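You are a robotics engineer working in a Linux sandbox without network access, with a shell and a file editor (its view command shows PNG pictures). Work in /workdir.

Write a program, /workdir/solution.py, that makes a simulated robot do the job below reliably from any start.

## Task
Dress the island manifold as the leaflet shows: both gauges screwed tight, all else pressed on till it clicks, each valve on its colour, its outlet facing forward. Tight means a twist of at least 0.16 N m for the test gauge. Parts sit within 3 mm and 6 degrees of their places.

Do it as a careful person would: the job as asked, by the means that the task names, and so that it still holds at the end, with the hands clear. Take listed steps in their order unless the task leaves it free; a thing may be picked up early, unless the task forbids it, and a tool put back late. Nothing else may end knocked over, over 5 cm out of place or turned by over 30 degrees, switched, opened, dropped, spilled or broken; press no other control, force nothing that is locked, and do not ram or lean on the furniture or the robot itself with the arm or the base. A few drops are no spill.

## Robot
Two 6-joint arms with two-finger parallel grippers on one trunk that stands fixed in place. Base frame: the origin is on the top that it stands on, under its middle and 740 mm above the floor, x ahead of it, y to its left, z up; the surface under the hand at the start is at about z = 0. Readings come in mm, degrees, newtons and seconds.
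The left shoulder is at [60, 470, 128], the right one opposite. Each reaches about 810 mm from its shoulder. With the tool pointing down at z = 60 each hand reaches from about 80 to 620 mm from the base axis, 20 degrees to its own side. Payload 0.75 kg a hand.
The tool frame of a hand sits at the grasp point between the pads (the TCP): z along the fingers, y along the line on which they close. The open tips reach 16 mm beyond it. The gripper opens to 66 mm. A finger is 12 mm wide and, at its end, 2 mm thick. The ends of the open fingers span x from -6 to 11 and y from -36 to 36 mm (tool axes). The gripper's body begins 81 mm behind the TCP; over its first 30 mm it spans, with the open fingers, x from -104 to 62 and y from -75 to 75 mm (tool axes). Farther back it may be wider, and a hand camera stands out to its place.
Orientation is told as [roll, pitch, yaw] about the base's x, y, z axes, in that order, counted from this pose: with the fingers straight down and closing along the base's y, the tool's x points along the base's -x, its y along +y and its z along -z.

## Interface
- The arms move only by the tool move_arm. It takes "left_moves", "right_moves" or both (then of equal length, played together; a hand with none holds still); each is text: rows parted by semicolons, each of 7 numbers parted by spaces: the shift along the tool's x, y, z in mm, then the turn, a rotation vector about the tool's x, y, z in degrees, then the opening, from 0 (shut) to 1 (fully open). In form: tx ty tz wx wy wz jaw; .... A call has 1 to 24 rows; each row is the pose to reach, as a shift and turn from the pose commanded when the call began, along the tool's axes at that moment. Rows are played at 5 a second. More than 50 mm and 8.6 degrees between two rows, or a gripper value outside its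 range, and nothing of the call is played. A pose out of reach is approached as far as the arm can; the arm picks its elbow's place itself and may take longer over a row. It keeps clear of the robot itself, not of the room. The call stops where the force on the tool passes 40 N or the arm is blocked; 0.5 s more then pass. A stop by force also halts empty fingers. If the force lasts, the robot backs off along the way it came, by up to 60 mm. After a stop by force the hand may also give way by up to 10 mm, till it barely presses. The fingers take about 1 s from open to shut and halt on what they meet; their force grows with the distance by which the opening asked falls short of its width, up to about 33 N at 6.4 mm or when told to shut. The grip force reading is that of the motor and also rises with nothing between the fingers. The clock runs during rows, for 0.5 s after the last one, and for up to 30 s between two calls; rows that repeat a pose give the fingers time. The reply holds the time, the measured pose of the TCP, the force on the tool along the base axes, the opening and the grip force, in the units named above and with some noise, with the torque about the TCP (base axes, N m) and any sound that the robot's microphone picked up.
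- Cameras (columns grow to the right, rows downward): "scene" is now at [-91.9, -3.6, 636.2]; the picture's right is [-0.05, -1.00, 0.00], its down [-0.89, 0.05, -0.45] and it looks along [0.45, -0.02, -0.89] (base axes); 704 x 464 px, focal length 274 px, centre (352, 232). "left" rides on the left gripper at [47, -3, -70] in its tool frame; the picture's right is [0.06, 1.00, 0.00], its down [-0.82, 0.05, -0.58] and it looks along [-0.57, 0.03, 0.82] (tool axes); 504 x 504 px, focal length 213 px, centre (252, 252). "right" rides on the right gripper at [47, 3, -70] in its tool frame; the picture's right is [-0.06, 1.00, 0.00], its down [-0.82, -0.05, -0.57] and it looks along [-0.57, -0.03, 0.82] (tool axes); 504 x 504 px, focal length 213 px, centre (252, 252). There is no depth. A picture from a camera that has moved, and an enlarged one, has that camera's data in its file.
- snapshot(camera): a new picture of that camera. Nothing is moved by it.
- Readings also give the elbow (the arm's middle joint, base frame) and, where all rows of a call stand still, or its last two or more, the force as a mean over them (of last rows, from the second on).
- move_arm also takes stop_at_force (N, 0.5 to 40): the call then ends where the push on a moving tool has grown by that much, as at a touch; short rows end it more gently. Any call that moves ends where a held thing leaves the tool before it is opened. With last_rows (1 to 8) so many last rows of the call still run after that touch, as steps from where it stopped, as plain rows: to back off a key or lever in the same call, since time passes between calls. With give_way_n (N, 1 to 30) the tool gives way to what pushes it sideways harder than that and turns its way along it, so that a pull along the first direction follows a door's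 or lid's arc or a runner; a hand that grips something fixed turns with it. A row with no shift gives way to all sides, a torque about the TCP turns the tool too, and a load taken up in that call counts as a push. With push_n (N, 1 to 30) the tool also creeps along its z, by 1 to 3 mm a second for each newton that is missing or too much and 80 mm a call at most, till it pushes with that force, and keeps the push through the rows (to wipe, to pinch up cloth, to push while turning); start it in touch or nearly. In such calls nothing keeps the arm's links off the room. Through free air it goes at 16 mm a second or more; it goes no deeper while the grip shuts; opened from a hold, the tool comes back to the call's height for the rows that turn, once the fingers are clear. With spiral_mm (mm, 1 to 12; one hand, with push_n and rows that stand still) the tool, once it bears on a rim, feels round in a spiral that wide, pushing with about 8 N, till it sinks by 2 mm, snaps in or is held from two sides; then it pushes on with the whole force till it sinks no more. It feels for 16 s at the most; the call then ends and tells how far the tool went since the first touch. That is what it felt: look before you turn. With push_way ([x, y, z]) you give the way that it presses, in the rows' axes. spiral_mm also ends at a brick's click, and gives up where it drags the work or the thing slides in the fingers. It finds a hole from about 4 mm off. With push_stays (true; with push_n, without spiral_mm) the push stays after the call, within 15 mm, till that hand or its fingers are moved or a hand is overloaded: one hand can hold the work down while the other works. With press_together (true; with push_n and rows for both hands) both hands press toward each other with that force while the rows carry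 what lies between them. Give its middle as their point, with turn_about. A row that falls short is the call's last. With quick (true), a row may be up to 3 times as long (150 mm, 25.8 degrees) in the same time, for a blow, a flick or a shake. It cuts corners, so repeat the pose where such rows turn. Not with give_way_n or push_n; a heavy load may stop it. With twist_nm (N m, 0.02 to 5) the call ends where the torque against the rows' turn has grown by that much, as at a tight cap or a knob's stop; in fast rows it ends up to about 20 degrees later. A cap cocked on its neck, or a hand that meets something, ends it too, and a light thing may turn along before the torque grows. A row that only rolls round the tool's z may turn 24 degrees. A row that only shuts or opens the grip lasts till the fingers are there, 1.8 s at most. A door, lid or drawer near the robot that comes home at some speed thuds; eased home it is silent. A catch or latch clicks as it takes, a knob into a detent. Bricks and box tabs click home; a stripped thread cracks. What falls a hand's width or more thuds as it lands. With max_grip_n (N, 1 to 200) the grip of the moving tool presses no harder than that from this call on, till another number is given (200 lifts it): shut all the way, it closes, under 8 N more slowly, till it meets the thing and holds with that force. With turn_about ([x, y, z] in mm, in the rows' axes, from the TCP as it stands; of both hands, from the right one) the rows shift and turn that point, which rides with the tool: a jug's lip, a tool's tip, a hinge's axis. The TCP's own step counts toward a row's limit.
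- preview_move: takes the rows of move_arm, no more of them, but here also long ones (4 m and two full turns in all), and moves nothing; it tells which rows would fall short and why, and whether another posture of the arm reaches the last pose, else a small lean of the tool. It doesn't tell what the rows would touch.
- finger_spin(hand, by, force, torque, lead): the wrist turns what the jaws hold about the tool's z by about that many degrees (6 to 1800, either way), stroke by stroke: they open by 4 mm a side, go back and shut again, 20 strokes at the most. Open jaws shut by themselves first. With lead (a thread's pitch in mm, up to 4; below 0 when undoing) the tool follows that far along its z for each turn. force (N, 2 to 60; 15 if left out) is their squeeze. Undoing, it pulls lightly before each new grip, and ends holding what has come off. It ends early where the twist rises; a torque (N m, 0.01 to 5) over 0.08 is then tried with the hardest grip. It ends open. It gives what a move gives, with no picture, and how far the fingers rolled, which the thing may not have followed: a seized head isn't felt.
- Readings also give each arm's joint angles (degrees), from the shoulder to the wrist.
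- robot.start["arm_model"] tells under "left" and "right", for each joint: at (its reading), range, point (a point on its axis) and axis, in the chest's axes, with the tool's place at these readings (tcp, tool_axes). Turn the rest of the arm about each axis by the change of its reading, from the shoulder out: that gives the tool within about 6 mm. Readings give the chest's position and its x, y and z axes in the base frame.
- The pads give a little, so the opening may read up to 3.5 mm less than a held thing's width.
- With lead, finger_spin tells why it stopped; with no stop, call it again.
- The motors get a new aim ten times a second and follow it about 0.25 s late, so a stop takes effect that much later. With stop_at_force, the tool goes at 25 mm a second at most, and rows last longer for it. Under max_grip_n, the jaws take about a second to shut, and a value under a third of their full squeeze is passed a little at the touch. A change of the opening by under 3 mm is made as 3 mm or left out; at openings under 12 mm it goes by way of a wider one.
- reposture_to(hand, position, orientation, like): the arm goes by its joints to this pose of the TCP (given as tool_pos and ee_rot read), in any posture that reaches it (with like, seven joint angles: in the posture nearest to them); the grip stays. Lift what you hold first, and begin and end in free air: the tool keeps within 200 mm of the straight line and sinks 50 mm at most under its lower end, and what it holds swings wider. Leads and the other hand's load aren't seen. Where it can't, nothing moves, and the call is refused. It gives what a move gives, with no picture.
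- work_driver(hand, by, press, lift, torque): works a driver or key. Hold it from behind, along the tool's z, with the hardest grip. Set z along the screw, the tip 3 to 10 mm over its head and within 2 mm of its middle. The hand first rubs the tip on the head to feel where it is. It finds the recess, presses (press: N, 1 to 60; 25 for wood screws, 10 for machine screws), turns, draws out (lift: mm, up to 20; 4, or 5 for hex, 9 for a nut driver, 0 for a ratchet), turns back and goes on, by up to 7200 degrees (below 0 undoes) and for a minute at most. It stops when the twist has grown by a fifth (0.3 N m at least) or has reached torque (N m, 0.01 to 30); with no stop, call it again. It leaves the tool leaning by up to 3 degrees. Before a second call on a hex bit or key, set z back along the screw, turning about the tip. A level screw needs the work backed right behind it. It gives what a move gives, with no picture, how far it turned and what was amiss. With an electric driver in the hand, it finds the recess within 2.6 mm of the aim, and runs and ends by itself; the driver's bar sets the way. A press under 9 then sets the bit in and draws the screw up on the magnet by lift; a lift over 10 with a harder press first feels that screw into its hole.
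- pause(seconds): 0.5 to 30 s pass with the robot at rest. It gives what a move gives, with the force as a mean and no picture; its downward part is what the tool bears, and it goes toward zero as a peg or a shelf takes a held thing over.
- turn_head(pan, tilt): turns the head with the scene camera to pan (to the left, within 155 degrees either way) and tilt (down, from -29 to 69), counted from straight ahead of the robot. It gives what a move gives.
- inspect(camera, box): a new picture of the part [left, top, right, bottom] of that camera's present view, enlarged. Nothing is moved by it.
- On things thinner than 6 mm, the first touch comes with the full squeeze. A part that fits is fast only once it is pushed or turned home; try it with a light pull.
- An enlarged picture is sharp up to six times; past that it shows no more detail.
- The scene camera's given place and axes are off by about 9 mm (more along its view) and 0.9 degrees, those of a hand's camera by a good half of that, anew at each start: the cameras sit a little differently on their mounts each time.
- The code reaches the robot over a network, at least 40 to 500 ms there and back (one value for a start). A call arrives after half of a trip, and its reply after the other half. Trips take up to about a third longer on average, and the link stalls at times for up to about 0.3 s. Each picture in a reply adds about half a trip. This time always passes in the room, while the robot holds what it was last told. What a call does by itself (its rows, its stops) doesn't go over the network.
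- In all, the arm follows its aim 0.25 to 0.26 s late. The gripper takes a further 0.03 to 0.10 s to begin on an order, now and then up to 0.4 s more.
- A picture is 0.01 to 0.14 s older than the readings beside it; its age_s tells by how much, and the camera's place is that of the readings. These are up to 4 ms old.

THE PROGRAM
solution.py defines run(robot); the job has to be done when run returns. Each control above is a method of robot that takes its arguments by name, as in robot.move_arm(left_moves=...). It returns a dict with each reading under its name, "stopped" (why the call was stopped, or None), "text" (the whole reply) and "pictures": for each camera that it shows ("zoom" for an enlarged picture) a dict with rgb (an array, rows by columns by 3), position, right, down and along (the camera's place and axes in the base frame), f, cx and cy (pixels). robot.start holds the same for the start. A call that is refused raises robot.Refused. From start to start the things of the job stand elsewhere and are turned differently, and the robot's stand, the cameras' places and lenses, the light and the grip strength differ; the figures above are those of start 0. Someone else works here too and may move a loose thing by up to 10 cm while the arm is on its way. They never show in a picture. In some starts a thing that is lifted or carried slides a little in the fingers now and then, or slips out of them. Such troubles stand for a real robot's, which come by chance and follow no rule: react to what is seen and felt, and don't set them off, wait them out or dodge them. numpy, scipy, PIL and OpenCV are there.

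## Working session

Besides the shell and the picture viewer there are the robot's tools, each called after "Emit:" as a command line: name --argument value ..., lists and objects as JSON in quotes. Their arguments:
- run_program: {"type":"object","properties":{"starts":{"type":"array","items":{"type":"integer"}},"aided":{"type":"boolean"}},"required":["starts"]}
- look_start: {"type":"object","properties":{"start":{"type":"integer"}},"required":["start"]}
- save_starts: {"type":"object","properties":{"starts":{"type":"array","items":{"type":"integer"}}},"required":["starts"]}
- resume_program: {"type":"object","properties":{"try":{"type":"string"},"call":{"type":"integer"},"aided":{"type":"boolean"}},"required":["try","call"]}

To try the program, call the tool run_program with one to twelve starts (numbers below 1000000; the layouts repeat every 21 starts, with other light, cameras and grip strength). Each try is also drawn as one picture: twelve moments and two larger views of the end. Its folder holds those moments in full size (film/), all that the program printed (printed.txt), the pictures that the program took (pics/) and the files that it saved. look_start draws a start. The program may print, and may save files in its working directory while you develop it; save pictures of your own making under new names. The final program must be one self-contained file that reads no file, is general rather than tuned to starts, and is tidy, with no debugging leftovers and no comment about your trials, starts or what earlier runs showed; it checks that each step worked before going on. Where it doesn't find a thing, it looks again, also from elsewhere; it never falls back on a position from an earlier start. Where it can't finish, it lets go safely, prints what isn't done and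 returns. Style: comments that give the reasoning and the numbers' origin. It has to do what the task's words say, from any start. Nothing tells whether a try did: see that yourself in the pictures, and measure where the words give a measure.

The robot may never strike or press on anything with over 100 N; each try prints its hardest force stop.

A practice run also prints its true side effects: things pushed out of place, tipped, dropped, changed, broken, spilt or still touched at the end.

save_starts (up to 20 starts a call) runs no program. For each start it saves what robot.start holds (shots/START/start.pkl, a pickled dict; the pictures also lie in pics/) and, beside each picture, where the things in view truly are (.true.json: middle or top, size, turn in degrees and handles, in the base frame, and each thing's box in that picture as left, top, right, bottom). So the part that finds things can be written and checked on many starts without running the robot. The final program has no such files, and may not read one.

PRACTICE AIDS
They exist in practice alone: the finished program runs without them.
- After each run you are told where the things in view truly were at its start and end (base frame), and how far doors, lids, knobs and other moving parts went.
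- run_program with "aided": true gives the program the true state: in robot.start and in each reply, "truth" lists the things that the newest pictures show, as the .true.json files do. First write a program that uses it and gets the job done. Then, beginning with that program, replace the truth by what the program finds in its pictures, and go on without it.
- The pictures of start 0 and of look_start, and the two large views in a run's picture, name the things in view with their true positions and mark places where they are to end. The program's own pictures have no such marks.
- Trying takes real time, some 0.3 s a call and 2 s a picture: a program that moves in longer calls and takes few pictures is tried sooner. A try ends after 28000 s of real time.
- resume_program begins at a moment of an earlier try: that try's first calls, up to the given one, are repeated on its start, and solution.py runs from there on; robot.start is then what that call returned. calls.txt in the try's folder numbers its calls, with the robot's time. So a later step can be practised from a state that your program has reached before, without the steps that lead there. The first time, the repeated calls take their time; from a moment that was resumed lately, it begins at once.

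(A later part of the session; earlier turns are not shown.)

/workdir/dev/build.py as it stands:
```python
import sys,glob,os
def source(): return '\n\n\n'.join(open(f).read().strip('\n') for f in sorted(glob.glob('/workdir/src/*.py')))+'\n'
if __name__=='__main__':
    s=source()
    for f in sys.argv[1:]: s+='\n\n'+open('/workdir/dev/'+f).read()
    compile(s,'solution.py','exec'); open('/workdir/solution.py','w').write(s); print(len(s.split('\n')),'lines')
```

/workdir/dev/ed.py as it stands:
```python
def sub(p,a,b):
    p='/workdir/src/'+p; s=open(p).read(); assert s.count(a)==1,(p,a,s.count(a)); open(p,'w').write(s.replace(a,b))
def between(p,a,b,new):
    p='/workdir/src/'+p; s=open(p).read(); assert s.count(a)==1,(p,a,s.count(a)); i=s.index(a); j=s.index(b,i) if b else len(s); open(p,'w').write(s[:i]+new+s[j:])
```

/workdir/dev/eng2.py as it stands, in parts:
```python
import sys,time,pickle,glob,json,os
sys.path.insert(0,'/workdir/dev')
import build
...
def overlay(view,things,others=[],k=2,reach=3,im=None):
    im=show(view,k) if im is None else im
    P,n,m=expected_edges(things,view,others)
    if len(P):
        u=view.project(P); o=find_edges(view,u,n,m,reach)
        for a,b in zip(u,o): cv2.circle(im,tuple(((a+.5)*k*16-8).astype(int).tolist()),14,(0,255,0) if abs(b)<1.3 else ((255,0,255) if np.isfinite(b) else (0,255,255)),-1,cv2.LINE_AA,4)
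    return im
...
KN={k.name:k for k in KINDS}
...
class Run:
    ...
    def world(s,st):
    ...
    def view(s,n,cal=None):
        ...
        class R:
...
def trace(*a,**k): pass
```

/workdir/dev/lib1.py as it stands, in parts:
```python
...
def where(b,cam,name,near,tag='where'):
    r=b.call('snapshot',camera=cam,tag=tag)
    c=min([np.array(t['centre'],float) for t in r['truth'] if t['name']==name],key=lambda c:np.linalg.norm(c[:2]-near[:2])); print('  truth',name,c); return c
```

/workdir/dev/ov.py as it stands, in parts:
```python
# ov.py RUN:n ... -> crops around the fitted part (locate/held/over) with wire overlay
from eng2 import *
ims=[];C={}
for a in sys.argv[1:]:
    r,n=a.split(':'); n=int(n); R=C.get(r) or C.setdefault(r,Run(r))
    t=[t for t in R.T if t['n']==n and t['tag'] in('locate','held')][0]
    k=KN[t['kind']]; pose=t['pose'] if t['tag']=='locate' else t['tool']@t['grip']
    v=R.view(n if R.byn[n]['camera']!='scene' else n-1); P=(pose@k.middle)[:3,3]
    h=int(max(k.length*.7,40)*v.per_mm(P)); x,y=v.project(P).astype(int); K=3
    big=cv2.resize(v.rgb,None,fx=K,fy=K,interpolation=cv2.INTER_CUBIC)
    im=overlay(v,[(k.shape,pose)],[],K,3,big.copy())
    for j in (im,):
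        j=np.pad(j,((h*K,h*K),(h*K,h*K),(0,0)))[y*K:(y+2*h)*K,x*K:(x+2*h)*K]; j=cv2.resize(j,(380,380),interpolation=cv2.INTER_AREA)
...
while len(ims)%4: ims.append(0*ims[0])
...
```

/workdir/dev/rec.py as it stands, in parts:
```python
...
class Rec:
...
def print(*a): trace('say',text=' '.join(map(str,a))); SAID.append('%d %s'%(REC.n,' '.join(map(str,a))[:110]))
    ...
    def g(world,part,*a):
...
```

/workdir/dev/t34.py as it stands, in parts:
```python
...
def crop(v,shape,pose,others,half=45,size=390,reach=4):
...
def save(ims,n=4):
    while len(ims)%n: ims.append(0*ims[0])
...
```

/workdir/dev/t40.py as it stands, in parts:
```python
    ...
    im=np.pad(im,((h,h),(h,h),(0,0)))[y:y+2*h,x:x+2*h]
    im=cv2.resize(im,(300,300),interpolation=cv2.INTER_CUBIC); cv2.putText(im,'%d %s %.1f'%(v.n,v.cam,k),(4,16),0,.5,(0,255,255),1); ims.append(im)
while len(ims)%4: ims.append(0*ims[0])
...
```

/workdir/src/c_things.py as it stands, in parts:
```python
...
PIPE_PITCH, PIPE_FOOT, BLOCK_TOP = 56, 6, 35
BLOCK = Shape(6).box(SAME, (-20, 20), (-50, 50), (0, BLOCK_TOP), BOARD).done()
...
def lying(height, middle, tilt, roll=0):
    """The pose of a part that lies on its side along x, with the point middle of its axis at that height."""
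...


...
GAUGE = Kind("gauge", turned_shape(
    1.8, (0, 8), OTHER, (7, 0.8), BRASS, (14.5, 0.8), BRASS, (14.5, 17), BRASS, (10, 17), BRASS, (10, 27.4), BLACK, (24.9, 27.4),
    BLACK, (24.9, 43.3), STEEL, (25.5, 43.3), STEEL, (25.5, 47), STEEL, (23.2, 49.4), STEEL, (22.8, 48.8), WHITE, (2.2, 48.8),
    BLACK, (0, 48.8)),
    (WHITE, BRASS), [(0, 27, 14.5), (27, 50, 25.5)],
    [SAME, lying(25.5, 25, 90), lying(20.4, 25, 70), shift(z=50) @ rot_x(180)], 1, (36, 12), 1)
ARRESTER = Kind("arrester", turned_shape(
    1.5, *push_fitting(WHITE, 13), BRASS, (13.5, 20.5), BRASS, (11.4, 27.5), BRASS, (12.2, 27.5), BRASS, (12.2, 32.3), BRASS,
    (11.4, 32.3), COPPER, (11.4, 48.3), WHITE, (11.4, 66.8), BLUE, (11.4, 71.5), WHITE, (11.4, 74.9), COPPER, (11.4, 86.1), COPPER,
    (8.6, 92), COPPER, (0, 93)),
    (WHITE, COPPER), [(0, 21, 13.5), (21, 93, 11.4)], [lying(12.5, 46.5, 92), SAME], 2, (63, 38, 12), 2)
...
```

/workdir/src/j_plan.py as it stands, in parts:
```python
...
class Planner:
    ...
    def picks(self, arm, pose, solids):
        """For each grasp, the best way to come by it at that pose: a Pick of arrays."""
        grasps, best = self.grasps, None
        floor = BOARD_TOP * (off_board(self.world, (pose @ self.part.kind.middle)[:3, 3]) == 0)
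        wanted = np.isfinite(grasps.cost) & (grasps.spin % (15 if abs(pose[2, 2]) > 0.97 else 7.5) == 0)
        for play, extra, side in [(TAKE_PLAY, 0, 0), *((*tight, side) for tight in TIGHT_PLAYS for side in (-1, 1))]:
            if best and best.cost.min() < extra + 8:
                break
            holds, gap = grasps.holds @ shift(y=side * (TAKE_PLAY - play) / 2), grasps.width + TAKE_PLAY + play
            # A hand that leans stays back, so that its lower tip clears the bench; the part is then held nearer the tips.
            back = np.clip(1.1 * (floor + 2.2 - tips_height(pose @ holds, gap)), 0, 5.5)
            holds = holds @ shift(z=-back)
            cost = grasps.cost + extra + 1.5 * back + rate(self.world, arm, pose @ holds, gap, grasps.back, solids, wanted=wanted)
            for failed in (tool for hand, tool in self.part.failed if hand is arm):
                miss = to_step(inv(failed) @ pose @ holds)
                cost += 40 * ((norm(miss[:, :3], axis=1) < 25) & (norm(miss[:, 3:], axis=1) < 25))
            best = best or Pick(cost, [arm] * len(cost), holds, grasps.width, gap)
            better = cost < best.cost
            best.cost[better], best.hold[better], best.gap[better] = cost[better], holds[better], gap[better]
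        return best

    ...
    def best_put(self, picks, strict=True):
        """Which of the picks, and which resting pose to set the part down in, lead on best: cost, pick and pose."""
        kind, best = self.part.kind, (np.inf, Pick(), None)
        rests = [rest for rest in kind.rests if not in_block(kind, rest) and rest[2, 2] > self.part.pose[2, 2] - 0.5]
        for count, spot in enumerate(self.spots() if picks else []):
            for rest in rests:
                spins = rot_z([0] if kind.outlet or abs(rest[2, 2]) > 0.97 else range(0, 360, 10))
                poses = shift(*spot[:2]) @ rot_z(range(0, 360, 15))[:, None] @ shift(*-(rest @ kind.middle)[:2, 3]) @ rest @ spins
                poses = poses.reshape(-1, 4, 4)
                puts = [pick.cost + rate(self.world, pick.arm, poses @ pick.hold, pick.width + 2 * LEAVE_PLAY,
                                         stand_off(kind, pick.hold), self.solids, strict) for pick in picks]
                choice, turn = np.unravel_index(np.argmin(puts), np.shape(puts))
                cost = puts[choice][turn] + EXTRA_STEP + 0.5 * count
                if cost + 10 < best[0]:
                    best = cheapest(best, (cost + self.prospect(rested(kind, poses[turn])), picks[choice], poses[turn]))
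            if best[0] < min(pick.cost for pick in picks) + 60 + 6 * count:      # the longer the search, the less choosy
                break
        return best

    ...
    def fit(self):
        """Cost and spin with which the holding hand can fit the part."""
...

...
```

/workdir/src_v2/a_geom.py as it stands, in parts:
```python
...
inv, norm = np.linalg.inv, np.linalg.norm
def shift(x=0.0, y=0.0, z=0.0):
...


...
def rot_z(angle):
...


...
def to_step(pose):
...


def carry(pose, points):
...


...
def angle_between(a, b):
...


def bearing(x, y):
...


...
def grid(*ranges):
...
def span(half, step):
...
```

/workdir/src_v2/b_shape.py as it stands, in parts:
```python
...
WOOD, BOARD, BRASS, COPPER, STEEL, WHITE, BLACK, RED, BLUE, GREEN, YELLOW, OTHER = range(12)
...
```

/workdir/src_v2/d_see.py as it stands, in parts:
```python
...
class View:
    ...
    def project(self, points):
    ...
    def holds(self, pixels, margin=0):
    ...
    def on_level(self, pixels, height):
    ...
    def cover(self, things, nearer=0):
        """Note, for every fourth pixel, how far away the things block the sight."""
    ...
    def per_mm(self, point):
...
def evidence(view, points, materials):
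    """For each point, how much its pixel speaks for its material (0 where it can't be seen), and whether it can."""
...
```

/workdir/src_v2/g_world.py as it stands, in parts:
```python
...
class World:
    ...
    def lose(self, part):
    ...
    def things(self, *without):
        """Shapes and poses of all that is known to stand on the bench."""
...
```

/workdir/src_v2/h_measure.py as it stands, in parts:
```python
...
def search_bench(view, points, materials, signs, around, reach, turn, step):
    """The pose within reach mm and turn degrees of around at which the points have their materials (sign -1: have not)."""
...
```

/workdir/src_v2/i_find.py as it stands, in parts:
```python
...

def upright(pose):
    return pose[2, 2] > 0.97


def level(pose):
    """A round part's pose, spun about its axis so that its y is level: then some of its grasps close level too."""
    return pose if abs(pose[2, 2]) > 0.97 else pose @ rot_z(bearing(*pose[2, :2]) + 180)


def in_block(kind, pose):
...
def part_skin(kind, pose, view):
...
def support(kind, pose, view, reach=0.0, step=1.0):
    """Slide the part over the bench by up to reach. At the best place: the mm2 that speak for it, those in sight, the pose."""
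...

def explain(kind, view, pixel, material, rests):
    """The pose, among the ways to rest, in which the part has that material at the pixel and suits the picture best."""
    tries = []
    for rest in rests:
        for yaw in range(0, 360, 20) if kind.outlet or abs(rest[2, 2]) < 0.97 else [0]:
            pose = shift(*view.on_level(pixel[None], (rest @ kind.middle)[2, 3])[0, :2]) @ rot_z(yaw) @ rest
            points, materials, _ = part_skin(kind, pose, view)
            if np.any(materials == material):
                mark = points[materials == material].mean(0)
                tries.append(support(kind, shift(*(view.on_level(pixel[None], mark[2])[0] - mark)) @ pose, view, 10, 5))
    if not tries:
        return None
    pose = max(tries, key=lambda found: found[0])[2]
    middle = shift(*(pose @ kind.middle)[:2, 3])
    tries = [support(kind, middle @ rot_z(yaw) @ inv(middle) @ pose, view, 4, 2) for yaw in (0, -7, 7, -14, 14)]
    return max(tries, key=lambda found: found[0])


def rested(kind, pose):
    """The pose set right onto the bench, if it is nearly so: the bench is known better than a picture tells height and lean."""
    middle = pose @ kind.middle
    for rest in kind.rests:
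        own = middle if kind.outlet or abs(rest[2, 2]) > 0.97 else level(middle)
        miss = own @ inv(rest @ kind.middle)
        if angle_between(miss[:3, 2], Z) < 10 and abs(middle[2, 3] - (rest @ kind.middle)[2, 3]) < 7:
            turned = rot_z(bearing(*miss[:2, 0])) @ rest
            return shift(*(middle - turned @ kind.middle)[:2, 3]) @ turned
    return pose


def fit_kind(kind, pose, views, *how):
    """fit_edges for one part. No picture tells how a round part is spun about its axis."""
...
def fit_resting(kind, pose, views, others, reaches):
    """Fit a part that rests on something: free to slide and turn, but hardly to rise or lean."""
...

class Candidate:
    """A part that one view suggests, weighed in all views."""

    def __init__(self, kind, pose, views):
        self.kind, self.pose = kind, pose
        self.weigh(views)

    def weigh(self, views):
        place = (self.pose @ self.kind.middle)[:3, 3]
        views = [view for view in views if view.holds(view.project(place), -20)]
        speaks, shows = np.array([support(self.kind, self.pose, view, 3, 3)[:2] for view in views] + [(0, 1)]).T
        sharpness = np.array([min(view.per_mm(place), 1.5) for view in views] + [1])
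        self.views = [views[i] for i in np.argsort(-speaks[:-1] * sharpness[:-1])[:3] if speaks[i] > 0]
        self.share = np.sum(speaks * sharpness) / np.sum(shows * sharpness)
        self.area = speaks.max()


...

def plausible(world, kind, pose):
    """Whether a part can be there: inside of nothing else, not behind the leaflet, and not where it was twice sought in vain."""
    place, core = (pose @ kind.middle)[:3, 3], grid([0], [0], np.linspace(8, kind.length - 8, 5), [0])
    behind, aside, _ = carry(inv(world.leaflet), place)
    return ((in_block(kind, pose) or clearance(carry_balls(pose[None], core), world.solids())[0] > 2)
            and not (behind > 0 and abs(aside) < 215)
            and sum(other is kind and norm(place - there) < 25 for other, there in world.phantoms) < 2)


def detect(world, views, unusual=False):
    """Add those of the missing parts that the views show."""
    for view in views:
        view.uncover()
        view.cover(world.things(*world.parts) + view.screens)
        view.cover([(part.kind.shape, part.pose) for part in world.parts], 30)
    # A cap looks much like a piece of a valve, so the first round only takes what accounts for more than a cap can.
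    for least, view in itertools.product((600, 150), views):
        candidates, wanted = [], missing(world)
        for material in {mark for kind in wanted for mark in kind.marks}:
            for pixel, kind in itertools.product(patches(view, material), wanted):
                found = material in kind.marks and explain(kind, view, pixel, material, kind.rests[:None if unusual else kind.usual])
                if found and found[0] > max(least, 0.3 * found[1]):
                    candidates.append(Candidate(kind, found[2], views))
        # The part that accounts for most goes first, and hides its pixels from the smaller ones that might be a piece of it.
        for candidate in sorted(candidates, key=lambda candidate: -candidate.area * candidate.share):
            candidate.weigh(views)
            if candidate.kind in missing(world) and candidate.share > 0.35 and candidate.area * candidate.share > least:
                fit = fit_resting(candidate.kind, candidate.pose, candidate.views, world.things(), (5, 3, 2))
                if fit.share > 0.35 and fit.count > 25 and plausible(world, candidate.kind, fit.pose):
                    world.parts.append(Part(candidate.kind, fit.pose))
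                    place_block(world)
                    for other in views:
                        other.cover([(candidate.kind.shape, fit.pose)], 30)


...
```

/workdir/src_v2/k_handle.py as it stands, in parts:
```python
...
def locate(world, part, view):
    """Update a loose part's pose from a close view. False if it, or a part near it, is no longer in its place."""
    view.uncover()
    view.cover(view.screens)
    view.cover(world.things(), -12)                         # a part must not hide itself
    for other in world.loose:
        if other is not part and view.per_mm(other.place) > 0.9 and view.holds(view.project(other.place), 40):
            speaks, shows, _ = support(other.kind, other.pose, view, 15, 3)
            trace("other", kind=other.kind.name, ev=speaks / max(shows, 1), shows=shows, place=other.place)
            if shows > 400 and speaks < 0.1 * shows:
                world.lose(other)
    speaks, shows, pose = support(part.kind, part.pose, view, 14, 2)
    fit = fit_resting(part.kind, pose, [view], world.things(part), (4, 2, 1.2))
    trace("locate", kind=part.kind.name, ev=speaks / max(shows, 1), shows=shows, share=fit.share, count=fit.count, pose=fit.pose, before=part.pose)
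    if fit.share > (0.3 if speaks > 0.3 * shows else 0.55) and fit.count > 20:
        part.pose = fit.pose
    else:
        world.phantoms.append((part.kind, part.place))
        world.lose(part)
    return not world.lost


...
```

```bash
cd /workdir/dev; export OMP_NUM_THREADS=1 OPENBLAS_NUM_THREADS=1; cat > /tmp/e.py <<'E'
import sys; sys.path.insert(0,'/workdir/dev')
from ed import *
between('i_find.py','def upright(pose)','def level(','''def upright(pose):
    return pose[2, 2] > 0.97


def on_end(pose):
    return abs(pose[2, 2]) > 0.97


''')
sub('i_find.py','return pose if abs(pose[2, 2]) > 0.97 else','return pose if on_end(pose) else')
between('i_find.py','def explain(','    if not tries:','''def most_support(tries):
    return max(tries, key=lambda found: found[0])


def turned_rests(kind, rest, place, yaws):
    """The poses in which a part rests that way with its middle over place. A round part on end looks the same at any yaw."""
    yaws = yaws if kind.outlet or not on_end(rest) else [0]
    return shift(*place[:2]) @ rot_z(yaws) @ shift(*-(rest @ kind.middle)[:2, 3]) @ rest


def explain(kind, view, pixel, material, rests):
    """The pose, among the ways to rest, in which the part has that material at the pixel and suits the picture best."""
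    tries = []
    for rest in rests:
        for pose in turned_rests(kind, rest, view.on_level(pixel[None], (rest @ kind.middle)[2, 3])[0], range(0, 360, 20)):
            points, materials, _ = part_skin(kind, pose, view)
            if np.any(materials == material):
                mark = points[materials == material].mean(0)
                tries.append(support(kind, shift(*(view.on_level(pixel[None], mark[2])[0] - mark)) @ pose, view, 10, 5))
''')
between('i_find.py','    pose = max(tries, key=lambda found: found[0])[2]','def rested','''    pose = most_support(tries)[2]
    middle = shift(*(pose @ kind.middle)[:2, 3])
    return most_support([support(kind, middle @ rot_z(yaw) @ inv(middle) @ pose, view, 4, 2) for yaw in (0, -7, 7, -14, 14)])


''')
sub('i_find.py','if kind.outlet or abs(rest[2, 2]) > 0.97 else level(middle)','if kind.outlet or on_end(rest) else level(middle)')
sub('i_find.py','''class Candidate:''','''def fit_any_rest(kind, pose, views, others, reaches):
    """Colours find a part, but may mistake how it rests there: a valve's outlet to the left for one to the right, say.

    So every way that they allow is fitted, and the edges decide; the given pose gives way only to a clearly better one."""
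    place, yaws = (pose @ kind.middle)[:3, 3], bearing(*pose[:2, 2]) + np.arange(0, 360, 20)
    tries = [most_support([support(kind, way, views[0], 6, 2) for way in turned_rests(kind, rest, place, yaws)]) for rest in kind.rests]
    least = max(0.7 * support(kind, pose, views[0])[0], 0)
    fits = [fit_resting(kind, start, views, others, reaches) for start in [pose] + [way for speaks, _, way in tries if speaks > least]]
    return max(fits, key=lambda fit: fit.count * fit.share * (1.2 if fit is fits[0] else 1))


class Candidate:''')
sub('i_find.py','fit = fit_resting(candidate.kind, candidate.pose, candidate.views, world.things(), (5, 3, 2))','fit = fit_any_rest(candidate.kind, candidate.pose, candidate.views, world.things(), (5, 3, 2))')
between('k_handle.py','    fit = fit_resting(part.kind, pose, [view]','    return not world.lost','''    fit = fit_any_rest(part.kind, pose, [view], world.things(part), (4, 2, 1.2))
    trace("locate", kind=part.kind.name, ev=speaks / max(shows, 1), shows=shows, share=fit.share, count=fit.count, pose=fit.pose, before=part.pose)
    if fit.share > (0.3 if speaks > 0.3 * shows else 0.55) and fit.count > 20:
        part.pose = fit.pose
    elif speaks > 0.4 * shows:                              # seen end on, it shows few edges; its colours are true enough to take it
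        part.pose = pose
    else:
        world.phantoms.append((part.kind, part.place))
        world.lose(part)
''')
sub('j_plan.py','(15 if abs(pose[2, 2]) > 0.97 else 7.5)','(15 if on_end(pose) else 7.5)')
between('j_plan.py','''                spins = rot_z([0] if kind.outlet or abs(rest''','''                puts = ''','''                spins = rot_z([0] if kind.outlet else range(0, 360, 10))
                poses = (turned_rests(kind, rest, spot, range(0, 360, 15))[:, None] @ spins).reshape(-1, 4, 4)
''')
E
python3 /tmp/e.py; cat > t45.py <<'E'
from eng2 import *
import ana
for d in sorted(sum((glob.glob('/workdir/runs/'+a) for a in sys.argv[1:]),[])):
    r=d.split('/')[-1]; R=Run(r); seen=collections.Counter(); t0=time.time(); N=0
    for t in R.T:
        if t['tag']=='locate':
            k=KN[t['kind']]; key=(t['kind'],tuple((t['before'][:2,3]/20).round())); seen[key]+=1
            if seen[key]>2: continue
            v=R.view(t['n']); w=v.w; part=min((p for p in w.loose if p.kind is k),key=lambda p:norm(p.pose[:3,3]-t['before'][:3,3]))
            got={}
            globals()['trace']=lambda tag,**kw: got.update({tag:kw})
            ok=locate(w,part,v); g=got['locate']; N+=1
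            a=angle_between(g['pose'][:3,2],t['before'][:3,2]); b=angle_between(g['pose'][:3,0],t['before'][:3,0])*bool(k.outlet)
            if a>12 or b>12 or not ok or g['share']<.55: print(r,t['n'],k.name,'ok' if ok else 'LOST','ev %.2f old %.2f %d new %.2f %d axis %.0f outlet %.0f'%(g['ev'],t['share'],t['count'],g['share'],g['count'],a,b),g['pose'][2,2].round(2))
    print(r,N,'%.1f s each'%((time.time()-t0)/max(N,1)),flush=True)
E
(python3 t45.py '028_start2*' '028_start3[01]' > /tmp/o1.txt 2>&1 &  python3 t45.py '028_start3[2-6]' '026*' > /tmp/o2.txt 2>&1; wait); cat /tmp/o1.txt /tmp/o2.txt
```

```text
Traceback (most recent call last):
  File "/workdir/dev/t45.py", line 12, in <module>
    ok=locate(w,part,v); g=got['locate']; N+=1
                           ~~~^^^^^^^^^^
KeyError: 'locate'
Traceback (most recent call last):
  File "/workdir/dev/t45.py", line 12, in <module>
    ok=locate(w,part,v); g=got['locate']; N+=1
                           ~~~^^^^^^^^^^
KeyError: 'locate'
```

```bash
cd /workdir/dev; export OMP_NUM_THREADS=1 OPENBLAS_NUM_THREADS=1; sed -i "s/globals()\['trace'\]=/sys.modules['eng2'].trace=/" t45.py; (python3 t45.py '028_start2*' '028_start3[01]' > /tmp/o1.txt 2>&1 &  python3 t45.py '028_start3[2-6]' '026*' > /tmp/o2.txt 2>&1; wait); cat /tmp/o1.txt /tmp/o2.txt
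```

```text
028_start21 132 gauge ok ev 0.90 old 0.22 46 new 0.50 103 axis 0 outlet 0 1.0
028_start21 136 gauge ok ev 0.90 old 0.32 66 new 0.53 111 axis 0 outlet 0 1.0
028_start21 160 gauge ok ev 0.96 old 0.51 114 new 0.47 105 axis 1 outlet 0 0.34
028_start21 164 gauge ok ev 1.00 old 0.15 27 new 0.16 28 axis 0 outlet 0 0.34
028_start21 42 0.2 s each
028_start22 0 0.0 s each
028_start23 125 gauge ok ev 0.87 old 0.52 100 new 0.51 99 axis 0 outlet 0 1.0
028_start23 310 arrester ok ev 0.40 old 0.55 88 new 0.55 88 axis 0 outlet 0 -0.03
028_start23 314 arrester LOST ev 0.38 old 0.27 36 new 0.26 34 axis 0 outlet 0 -0.03
028_start23 38 0.2 s each
028_start28 725 yellow valve ok ev 0.69 old 0.53 120 new 0.53 120 axis 1 outlet 1 -0.05
028_start28 36 0.2 s each
028_start29 48 gauge LOST ev -0.72 old 0.00 0 new 0.09 16 axis 70 outlet 0 0.34
028_start29 37 0.2 s each
028_start30 395 cap ok ev 0.70 old 0.49 34 new 0.49 34 axis 0 outlet 0 1.0
028_start30 38 0.2 s each
028_start31 342 arrester LOST ev 0.65 old 0.83 207 new 0.83 207 axis 0 outlet 0 -0.03
028_start31 36 0.2 s each
026_start16 41 0.2 s each
026_start3 38 0.2 s each
026_start5 38 0.2 s each
026_start6 525 yellow valve ok ev 0.72 old 0.54 77 new 0.54 77 axis 0 outlet 1 1.0
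026_start6 41 0.2 s each
028_start32 1136 arrester ok ev 0.69 old 0.83 34 new 0.53 24 axis 0 outlet 0 1.0
028_start32 2393 gauge LOST ev -0.47 old 0.10 18 new 0.07 14 axis 0 outlet 0 0.34
028_start32 3156 gauge LOST ev -0.68 old 0.02 4 new 0.02 3 axis 0 outlet 0 0.34
028_start32 36 0.2 s each
028_start33 39 0.2 s each
028_start34 54 gauge ok ev 0.92 old 0.43 71 new 0.50 83 axis 0 outlet 0 1.0
028_start34 526 yellow valve ok ev 0.57 old 0.65 149 new 0.83 168 axis 0 outlet 166 -0.05
028_start34 533 yellow valve ok ev 0.57 old 0.54 133 new 0.74 166 axis 0 outlet 166 -0.05
028_start34 749 white valve ok ev 0.46 old 0.62 161 new 0.78 203 axis 1 outlet 166 -0.05
028_start34 753 white valve ok ev 0.54 old 0.63 208 new 0.80 261 axis 0 outlet 166 -0.05
028_start34 36 0.2 s each
028_start35 37 0.2 s each
028_start36 296 cap LOST ev -1.00 old 0.00 0 new 0.00 0 axis 0 outlet 0 1.0
028_start36 302 cap ok ev 0.86 old 0.56 35 new 0.86 81 axis 90 outlet 0 1.0
028_start36 306 cap ok ev 0.95 old 0.36 27 new 0.69 90 axis 90 outlet 0 1.0
028_start36 41 0.2 s each
```

```bash
cd /workdir/dev; export OMP_NUM_THREADS=1 OPENBLAS_NUM_THREADS=1; python3 ov.py 028_start21:160 028_start21:164 028_start36:302 028_start23:310 028_start23:314 028_start30:395 028_start28:725 028_start21:132; python3 ana.py 028_start21 | sed -n '1,22p' | cut -c1-120
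```

```text
46   90 take gauge [301, -211, 25] ('right', 47) | calls 9 pics 3 sim 41 cpu 2
55  131 set_down gauge [301, -212, 25]  | calls 9 pics 1 sim 21 cpu 4
64  152 take gauge [140, 26, 25] ('left', 8) | calls 12 pics 8 sim 18 cpu 5
76  170 take gauge [141, 27, 25] ('left', 8) | calls 9 pics 3 sim 23 cpu 1
85  193 fit_part gauge [140, 27, 25]  | calls 45 pics 8 sim 90 cpu 8
130  283 take gauge [497, -445, 25] ('right', 48) | calls 4 pics 3 sim 7 cpu 2
134  290 take gauge [499, -443, 25] ('right', 48) | calls 9 pics 3 sim 17 cpu 2
143  307 set_down gauge [498, -443, 25]  | calls 9 pics 1 sim 25 cpu 2
152  333 take gauge [140, 26, 25] ('left', 8) | calls 6 pics 2 sim 9 cpu 3
158  342 take gauge [82, -23, 20] ('left', 59) | calls 8 pics 3 sim 18 cpu 3
166  360 take gauge [81, -27, 20] ('left', 59) | calls 48 pics 24 sim 92 cpu 16
214 SAY front gauge: no gauge is in sight | calls 3 pics 2
217  457 take gauge [81, -24, 20] ('left', 59) | calls 9 pics 4 sim 16 cpu 2
226  473 take gauge [81, -26, 20] ('left', 60) | calls 51 pics 25 sim 101 cpu 20
277 SAY front gauge: no gauge is in sight | calls 3 pics 2
280  579 take gauge [78, -25, 20] ('left', 59) | calls 10 pics 4 sim 18 cpu 3
290  597 take gauge [81, -26, 20] ('left', 59) | calls 50 pics 25 sim 96 cpu 19
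340 SAY front gauge: no gauge is in sight | calls 3 pics 2
343  697 take gauge [78, -26, 20] ('left', 59) | calls 10 pics 4 sim 19 cpu 3
353  717 take gauge [81, -27, 20] ('left', 59) | calls 50 pics 25 sim 93 cpu 16
403 SAY front gauge: no gauge is in sight | calls 3 pics 2
406  814 take gauge [78, -26, 20] ('left', 59) | calls 10 pics 4 sim 19 cpu 1
```

View /workdir/pics/a.png

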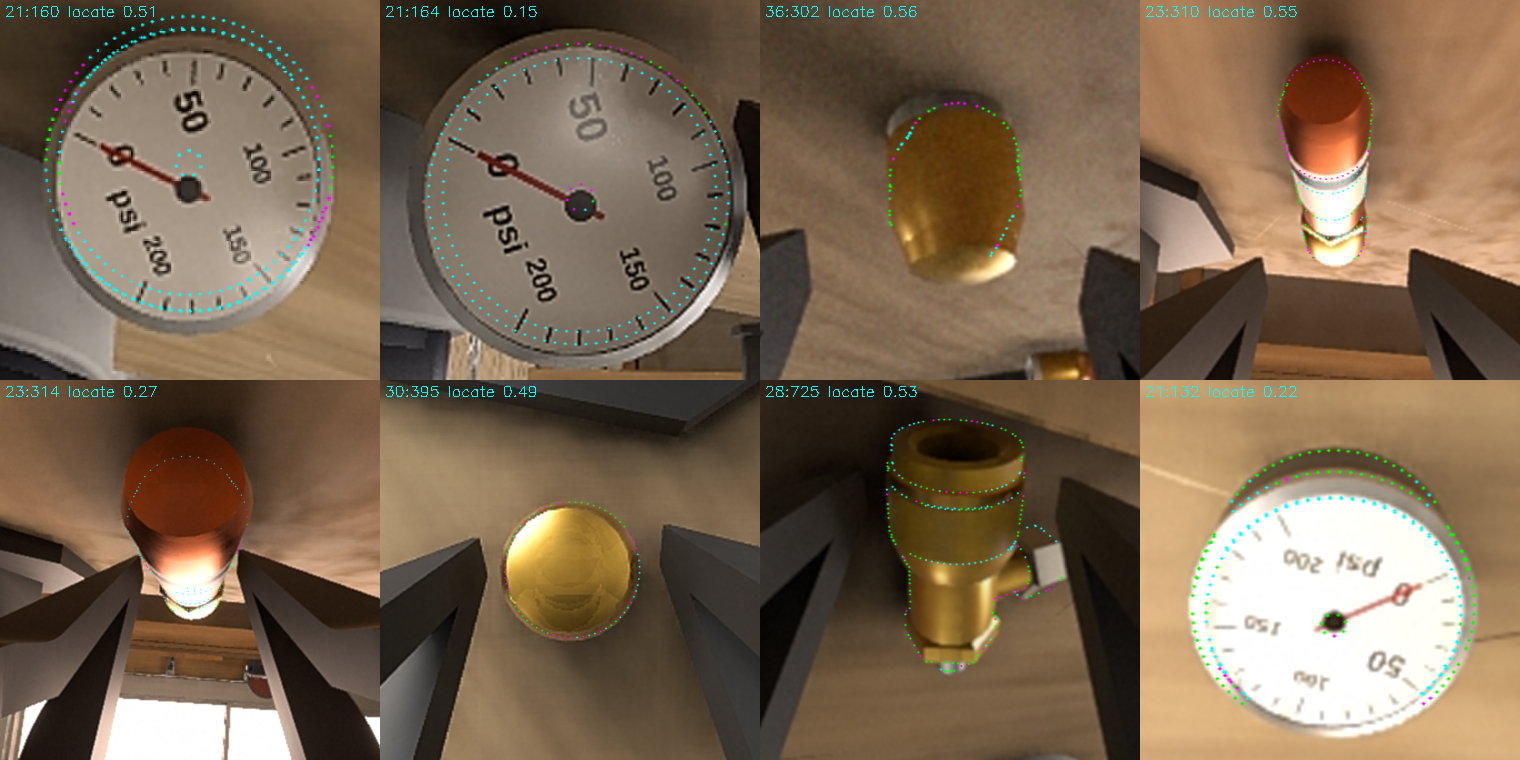

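```bash
cd /workdir/dev; export OMP_NUM_THREADS=1 OPENBLAS_NUM_THREADS=1; cat > crop.py <<'E'
# crop.py RUN n0 n1 x y z half : crops of all views that hold the point
from eng2 import *
r=sys.argv[1]; n0,n1=map(int,sys.argv[2:4]); P=np.array(list(map(float,sys.argv[4:7]))); H=float(sys.argv[7]); R=Run(r); ims=[]
for t in R.views:
    if n0<=t['n']<=n1 and len(ims)<12:
        v=R.view(t['n']); u=v.project(P)
        if v.holds(u,15) and (P-v.eye)@v.pose[:3,2]>0:
            k=v.per_mm(P); h=int(H*k); x,y=u.astype(int)
            im=np.pad(v.rgb,((h,h),(h,h),(0,0)))[y:y+2*h,x:x+2*h]
            im=cv2.resize(im,(300,300),interpolation=cv2.INTER_CUBIC); cv2.putText(im,'%d %s %.1f'%(v.n,v.cam,k),(4,16),0,.5,(0,255,255),1); ims.append(im)
while len(ims)%4: ims.append(0*ims[0])
Image.fromarray(np.concatenate([np.concatenate(ims[i:i+4],1) for i in range(0,len(ims),4)])).save('/workdir/pics/a.png')
E
python3 crop.py 028_start21 153 215 80 -24 25 70
```

```text
(no output)
```

View /workdir/pics/a.png

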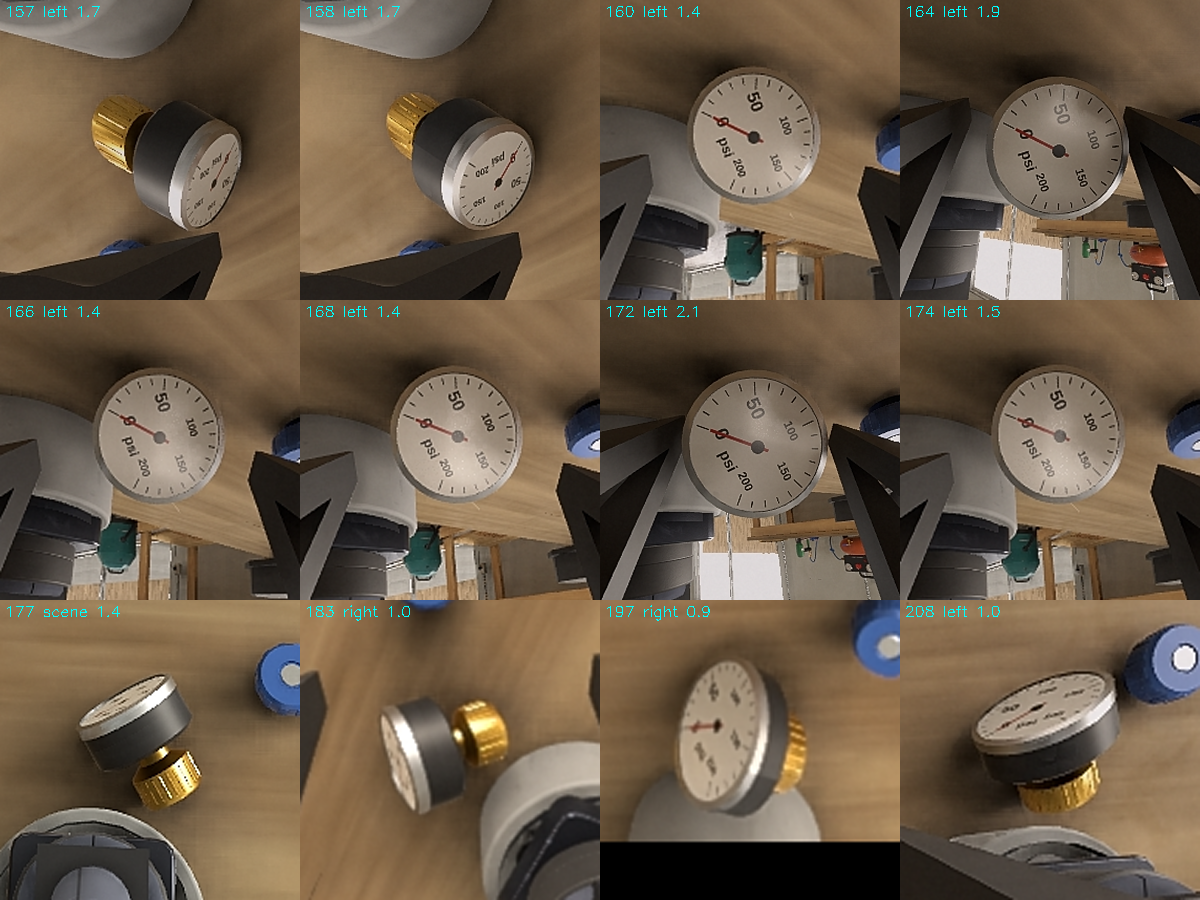

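```bash
cd /workdir/dev; export OMP_NUM_THREADS=1 OPENBLAS_NUM_THREADS=1; cat > t46.py <<'E'
from eng2 import *
R=Run('028_start21'); vs=[R.view(n) for n in (177,183,197,208)]
t=[t for t in R.T if t['tag']=='locate' and t['n']==168][0]; pose=t['pose']
for _ in range(3):
    f=fit_kind(GAUGE,pose,vs,[],pose@GAUGE.middle,(8,8,8,10,10,10),(8,5,3,2,1.2)); pose=f.pose
    print(f.share,f.count,(pose@GAUGE.middle)[:3,3],angle_between(pose[:3,2],Z),f.doubt)
for e in R.L[140:157]:
    h='right'
    print(e['n'],e['name'],e['stack'][-3:-1],np.round(e.get('right_tool_pos',0)),np.round(e.get('right_ee_rot',0)),e.get('right_finger_gap'),e.get('right_force'),np.round(e.get('left_tool_pos',0)),[l for l in e.get('text','').splitlines() if 'heard' in l])
print([ (t['n'],t['grip'].round(2),t['share']) for t in R.T if t['tag']=='held' and 140<t['n']<152])
E
python3 t46.py
```

```text
0.37185929648241206 222 [ 81.28 -23.05  23.2 ] 67.70376396379864 [0.34 0.21 0.17 0.36 0.44 0.01]
0.3653198653198653 217 [ 81.81 -22.87  20.89] 67.72355760723617 [0.28 0.17 0.16 0.34 0.43 0.01]
0.3775167785234899 225 [ 81.99 -22.99  20.71] 67.56083883022276 [0.26 0.19 0.16 0.36 0.42 0.01]
141 move_arm ['shut_on', 'set_jaw'] [ 497. -447.   43.] [ -0.   0. -10.] 49.5 [-2.2, -1.1, 4.4] [361.  96. 167.] []
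142 move_arm ['slide', 'follow'] [ 497. -447.   86.] [ -1.   1. -10.] 49.5 [-0.5, -0.1, -7.2] [361.  96. 168.] []
143 snapshot ['g', 'take'] 0 0 None None 0 []
144 move_arm ['travel', 'follow'] [ 382. -184.  217.] [  7.  -4. -18.] 49.5 [1.0, 0.5, -6.7] [361.  96. 168.] []
145 move_arm ['travel', 'follow'] [142.  12. 140.] [  4.   1. -26.] 49.5 [-1.5, -10.6, -1.9] [361.  96. 169.] []
146 move_arm ['travel', 'follow'] [144.  23.  72.] [  0.  -0. -26.] 49.5 [-0.7, -4.3, 2.0] [361.  96. 169.] []
147 snapshot ['g', 'set_down'] 0 0 None None 0 []
148 move_arm ['settle', 'creep_to'] [145.  22.  60.] [  0.   0. -26.] 49.5 [-0.8, -1.4, 1.8] [361.  96. 169.] []
149 move_arm ['settle', 'creep_to'] [145.  22.  54.] [ -0.  -0. -26.] 49.5 [0.5, 2.4, 3.5] [361.  96. 170.] []
150 move_arm ['set_down', 'advance'] [145.  22.  42.] [ -0.  -0. -26.] 49.5 [0.1, 1.8, 9.5] [361.  96. 170.] []
151 move_arm ['let_go', 'set_jaw'] [145.  22.  40.] [ -0.  -0. -26.] 60.4 [0.3, 1.1, 4.1] [361.  96. 170.] []
152 move_arm ['slide', 'follow'] [145.  21.  80.] [ -1.  -0. -26.] 60.4 [0.2, -0.1, -6.9] [361.  96. 170.] []
153 move_arm ['travel', 'follow'] [ 266. -502.  278.] [-0.  0.  3.] 60.4 [6.6, -0.2, 4.6] [361.  96. 170.] []
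154 reposture_to ['reach_for', 'travel'] [ 266. -502.  278.] [-0.  0.  3.] 60.4 [7.2, 0.3, 4.1] [360.  95. 169.] []
155 move_arm ['travel', 'follow'] [ 265. -502.  278.] [-0.  1.  3.] 60.4 [6.4, 0.3, 3.6] [136.  21. 128.] []
156 move_arm ['travel', 'follow'] [ 265. -502.  277.] [-0.  1.  3.] 60.4 [5.5, 0.4, 3.1] [136.  21.  91.] []
157 snapshot ['take', 'reach_for'] 0 0 None None 0 []
[(143, array([[-1.  , -0.01,  0.01,  0.93],
       [-0.01,  1.  , -0.  ,  0.34],
       [-0.01, -0.  , -1.  , 41.2 ],
       [ 0.  ,  0.  ,  0.  ,  1.  ]]), np.float64(0.6071428571428571)), (147, array([[-1.  , -0.01,  0.01,  1.  ],
       [-0.01,  1.  , -0.  ,  0.28],
       [-0.01, -0.  , -1.  , 41.05],
       [ 0.  ,  0.  ,  0.  ,  1.  ]]), np.float64(0.5119047619047619))]
```

```bash
cd /workdir/dev; export OMP_NUM_THREADS=1 OPENBLAS_NUM_THREADS=1; cat > t47.py <<'E'
from eng2 import *
def crop(v,k,pose,H=45,P=None):
    P=(pose@k.middle)[:3,3] if P is None else P; h=int(H*v.per_mm(P)); x,y=v.project(P).astype(int); K=4
    big=cv2.resize(v.rgb,None,fx=K,fy=K,interpolation=cv2.INTER_CUBIC)
    j=overlay(v,[(k.shape,pose)],[],K,3,big.copy())
    j=np.pad(j,((h*K,h*K),(h*K,h*K),(0,0)))[y*K:(y+2*h)*K,x*K:(x+2*h)*K]; return cv2.resize(j,(380,380),interpolation=cv2.INTER_AREA)
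def sheet(ims):
    while len(ims)%4: ims.append(0*ims[0])
    Image.fromarray(np.concatenate([np.concatenate(ims[i:i+4],1) for i in range(0,len(ims),4)])).save('/workdir/pics/a.png')
if __name__=='__main__':
    R=Run('028_start21'); vs=[R.view(n) for n in (177,183,172,157)]
    t=[t for t in R.T if t['tag']=='locate' and t['n']==168][0]; ims=[]
    for v in vs:
        pose=t['pose']
        for _ in range(3):
            f=fit_kind(GAUGE,pose,[v],[],pose@GAUGE.middle,(8,8,8,10,10,10),(8,5,3,2,1.2)); pose=f.pose
        print(f.share,f.count,(pose@GAUGE.middle)[:3,3],angle_between(pose[:3,2],Z),f.doubt); ims.append(crop(v,GAUGE,pose))
    for r,n in(('028_start23',310),('028_start23',314),('028_start29',309),('028_start35',726)):
        R=Run(r); t=min((t for t in R.T if t['tag']=='locate' and t['kind']=='arrester'),key=lambda t:abs(t['n']-n)); ims.append(crop(R.view(t['n']),ARRESTER,t['pose'],30,carry(t['pose'],(0,0,80))))
    sheet(ims)
E
python3 t47.py
```

```text
0.4676258992805755 65 [ 82.86 -23.18  16.39] 70.6454729741546 [4.2  1.08 0.72 0.5  0.81 0.01]
0.5271317829457365 68 [ 82.76 -24.35  22.09] 67.58275088338608 [1.63 0.66 0.47 0.64 0.64 0.01]
0.26256983240223464 47 [ 85.3  -23.17  31.75] 91.66438175600341 [0.47 0.41 0.49 1.49 1.28 0.01]
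0.5913978494623656 110 [ 85.9  -17.9   27.04] 77.63130559658217 [0.43 0.18 0.47 0.24 0.34 0.01]
```

View /workdir/pics/a.png

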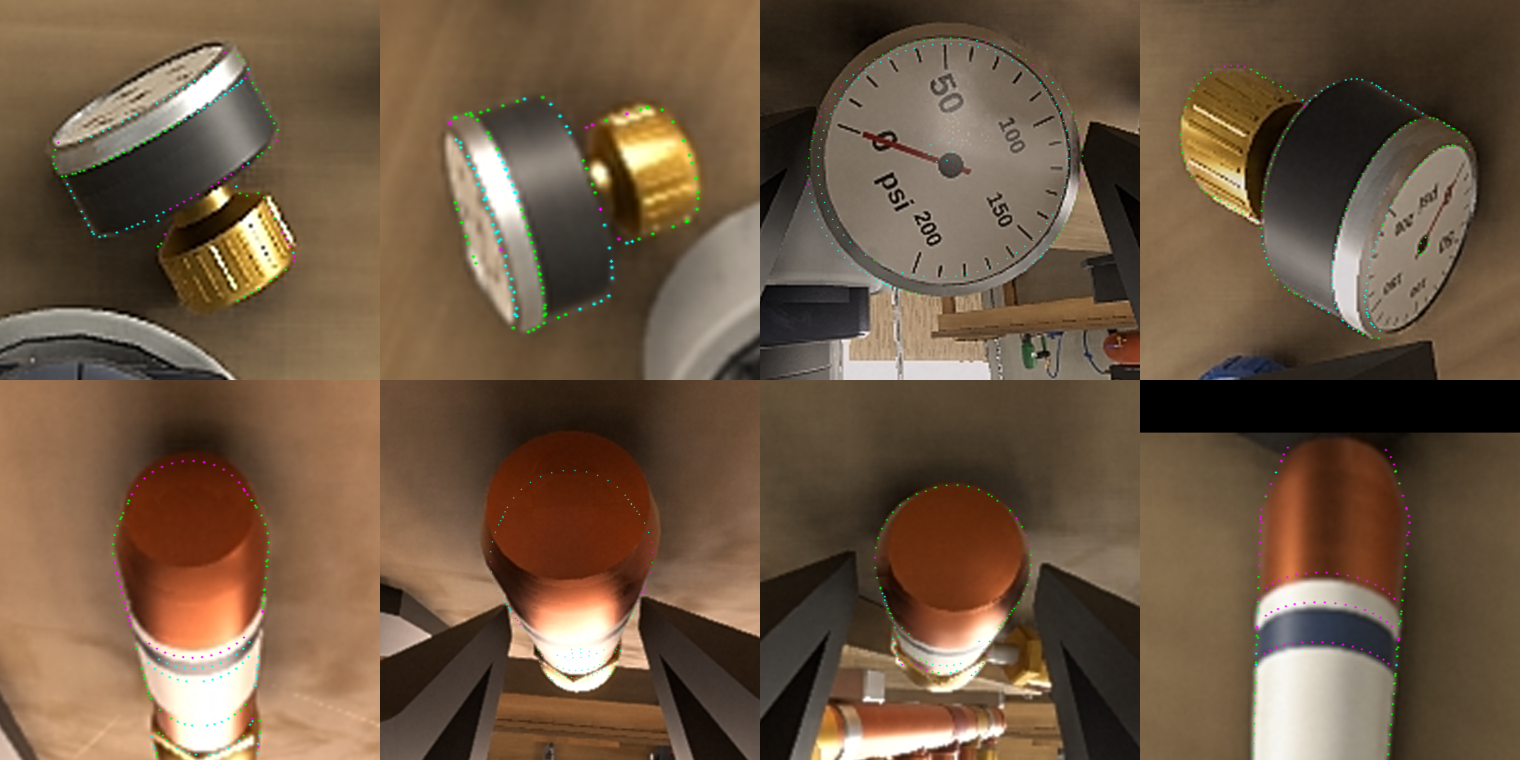

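```bash
cd /workdir/dev; export OMP_NUM_THREADS=1 OPENBLAS_NUM_THREADS=1; cat > /tmp/e.py <<'E'
import sys; sys.path.insert(0,'/workdir/dev')
from ed import *
sub('c_things.py','BRASS, (14.5, 17), BRASS, (10, 17), BRASS, (10, 27.4), BLACK','BRASS, (14.5, 17), BRASS, (5.5, 22), BRASS, (5.5, 27.4), BLACK')
sub('c_things.py','lying(20.4, 25, 70)','lying(22.3, 25, 68)')
sub('k_handle.py','elif speaks > 0.4 * shows: ','elif speaks > 0.3 * shows: ')
sub('k_handle.py','if fit.share > (0.3 if speaks > 0.3 * shows else 0.55) and fit.count > 20:','if fit.share > (0.35 if speaks > 0.3 * shows else 0.55) and fit.count > 20:')
sub('i_find.py','''def plausible(''','''def find_block(world, view):
    """Without both pipes, only its dark holes and a shade of colour tell the block, which may have been pushed."""
    view.cover([thing for thing in world.things() if thing[0] is not BLOCK] + view.screens)
    top = grid(span(16, 4), span(48, 4), [BLOCK_TOP])
    hole = np.hypot(top[:, 0], np.abs(top[:, 1]) - PIPE_PITCH / 2) < 9
    materials, weights = np.where(hole, BLACK, BOARD), np.where(hole, 3, 1)
    pose = world.block
    for reach, turn, step in ((110, 90, 9), (9, 9, 3)):
        pose = search_bench(view, top, materials, weights, pose, reach, turn, step)
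    old, new = (np.average(evidence(view, carry(block, top), materials)[0], weights=weights) for block in (world.block, pose))
    trace("block", old=old, new=new, pose=pose, before=world.block)
    if new > max(old + 0.15, 0.3):
        world.block = pose


def plausible(''')
E
python3 /tmp/e.py; cat > t48.py <<'E'
from eng2 import *
for d in sorted(sum((glob.glob('/workdir/runs/'+a) for a in sys.argv[1:]),[])):
    r=d.split('/')[-1]; R=Run(r); got={}; sys.modules['eng2'].trace=lambda tag,**kw: got.update({tag:kw}); cnt=collections.Counter()
    for t in R.views:
        b=t['state']['world']['block']
        if t['camera']=='scene' and b is not None and 'scene_tiles' in R.L[t['n']-1]['stack']:
            npipe=sum('pipe' in p['kind'] and p['seat'] is None for p in t['state']['parts'])
            if cnt[npipe]>=2: continue
            v=R.view(t['n'])
            if v.holds(v.project(b[:3,3]+30*Z),70):
                t0=time.time(); cnt[npipe]+=1; find_block(v.w,v); g=got['block']
                print(r,t['n'],'pipes',npipe,'old %.2f new %.2f'%(g['old'],g['new']),to_step(inv(g['before'])@g['pose'])[[0,1,5]].round(),'%.1fs'%(time.time()-t0))
E
python3 t48.py '028*' '026*' '021*'
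```

```text
021_start0 308 pipes 1 old 0.17 new 0.36 [-24. -16.  55.] 1.5s
021_start0 322 pipes 1 old -0.00 new 0.35 [-27. -28.  71.] 1.4s
021_start3 138 pipes 2 old 0.38 new 0.43 [-3.  3. -0.] 1.3s
021_start3 175 pipes 2 old 0.38 new 0.43 [-3.  0.  1.] 1.4s
021_start3 1717 pipes 1 old 0.21 new 0.39 [-15.  -5.  28.] 1.3s
021_start3 1820 pipes 0 old 0.37 new 0.52 [-15.   1. -32.] 1.2s
021_start3 1832 pipes 0 old 0.30 new 0.51 [-15.   1. -33.] 1.3s
021_start5 251 pipes 1 old 0.20 new 0.51 [-24. -45. -56.] 1.3s
021_start5 261 pipes 1 old 0.21 new 0.50 [-24. -45. -56.] 1.2s
026_start16 350 pipes 0 old 0.58 new 0.64 [-3.  0. -0.] 1.5s
028_start21 74 pipes 2 old 0.35 new 0.43 [-3. -1. -1.] 1.3s
028_start21 179 pipes 2 old 0.35 new 0.43 [-3. -1. -1.] 1.3s
028_start21 1136 pipes 0 old 0.60 new 0.65 [-2. -4.  0.] 1.3s
028_start21 1188 pipes 0 old 0.58 new 0.64 [-3. -1. -2.] 1.3s
028_start23 334 pipes 0 old 0.59 new 0.64 [-27. -24.  78.] 1.4s
028_start23 438 pipes 0 old 0.58 new 0.63 [-3. -3.  2.] 1.3s
028_start28 54 pipes 2 old 0.37 new 0.44 [-4. -2.  1.] 1.3s
028_start28 64 pipes 2 old 0.37 new 0.45 [-4. -2.  1.] 1.3s
028_start30 174 pipes 2 old 0.41 new 0.46 [ 2. -2. -2.] 1.3s
028_start30 213 pipes 2 old 0.41 new 0.45 [ 2. -2. -2.] 1.3s
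028_start31 352 pipes 0 old 0.72 new 0.77 [-21.   5. -45.] 1.3s
028_start32 77 pipes 2 old 0.39 new 0.41 [-0.  0. -6.] 1.3s
028_start32 87 pipes 2 old 0.39 new 0.40 [-0.  0. -6.] 1.3s
028_start32 1441 pipes 0 old 0.07 new 0.65 [-22.   9. -20.] 1.2s
028_start32 1497 pipes 0 old 0.03 new 0.64 [-22.   9. -20.] 1.3s
028_start33 76 pipes 2 old 0.36 new 0.44 [-3.  0. -3.] 1.4s
028_start33 140 pipes 2 old 0.37 new 0.44 [-3.  0. -3.] 1.3s
028_start33 1280 pipes 0 old 0.54 new 0.61 [-3. -3.  2.] 1.3s
028_start33 1332 pipes 0 old 0.51 new 0.61 [-3. -3.  2.] 1.3s
028_start34 151 pipes 2 old 0.32 new 0.82 [-46. -52.   0.] 1.3s
028_start34 168 pipes 2 old 0.32 new 0.82 [-49. -53.  -5.] 1.3s
028_start35 151 pipes 2 old 0.37 new 0.41 [4. 2. 1.] 1.3s
028_start35 193 pipes 2 old 0.37 new 0.40 [1. 3. 0.] 1.3s
028_start35 738 pipes 0 old 0.55 new 0.59 [ 1.  3. -2.] 1.3s
028_start35 1342 pipes 0 old 0.54 new 0.58 [ 1.  3. -2.] 1.3s
028_start36 353 pipes 0 old 0.56 new 0.66 [-26. -45. -56.] 1.4s
028_start36 399 pipes 0 old 0.57 new 0.65 [-26. -45. -58.] 1.3s
```

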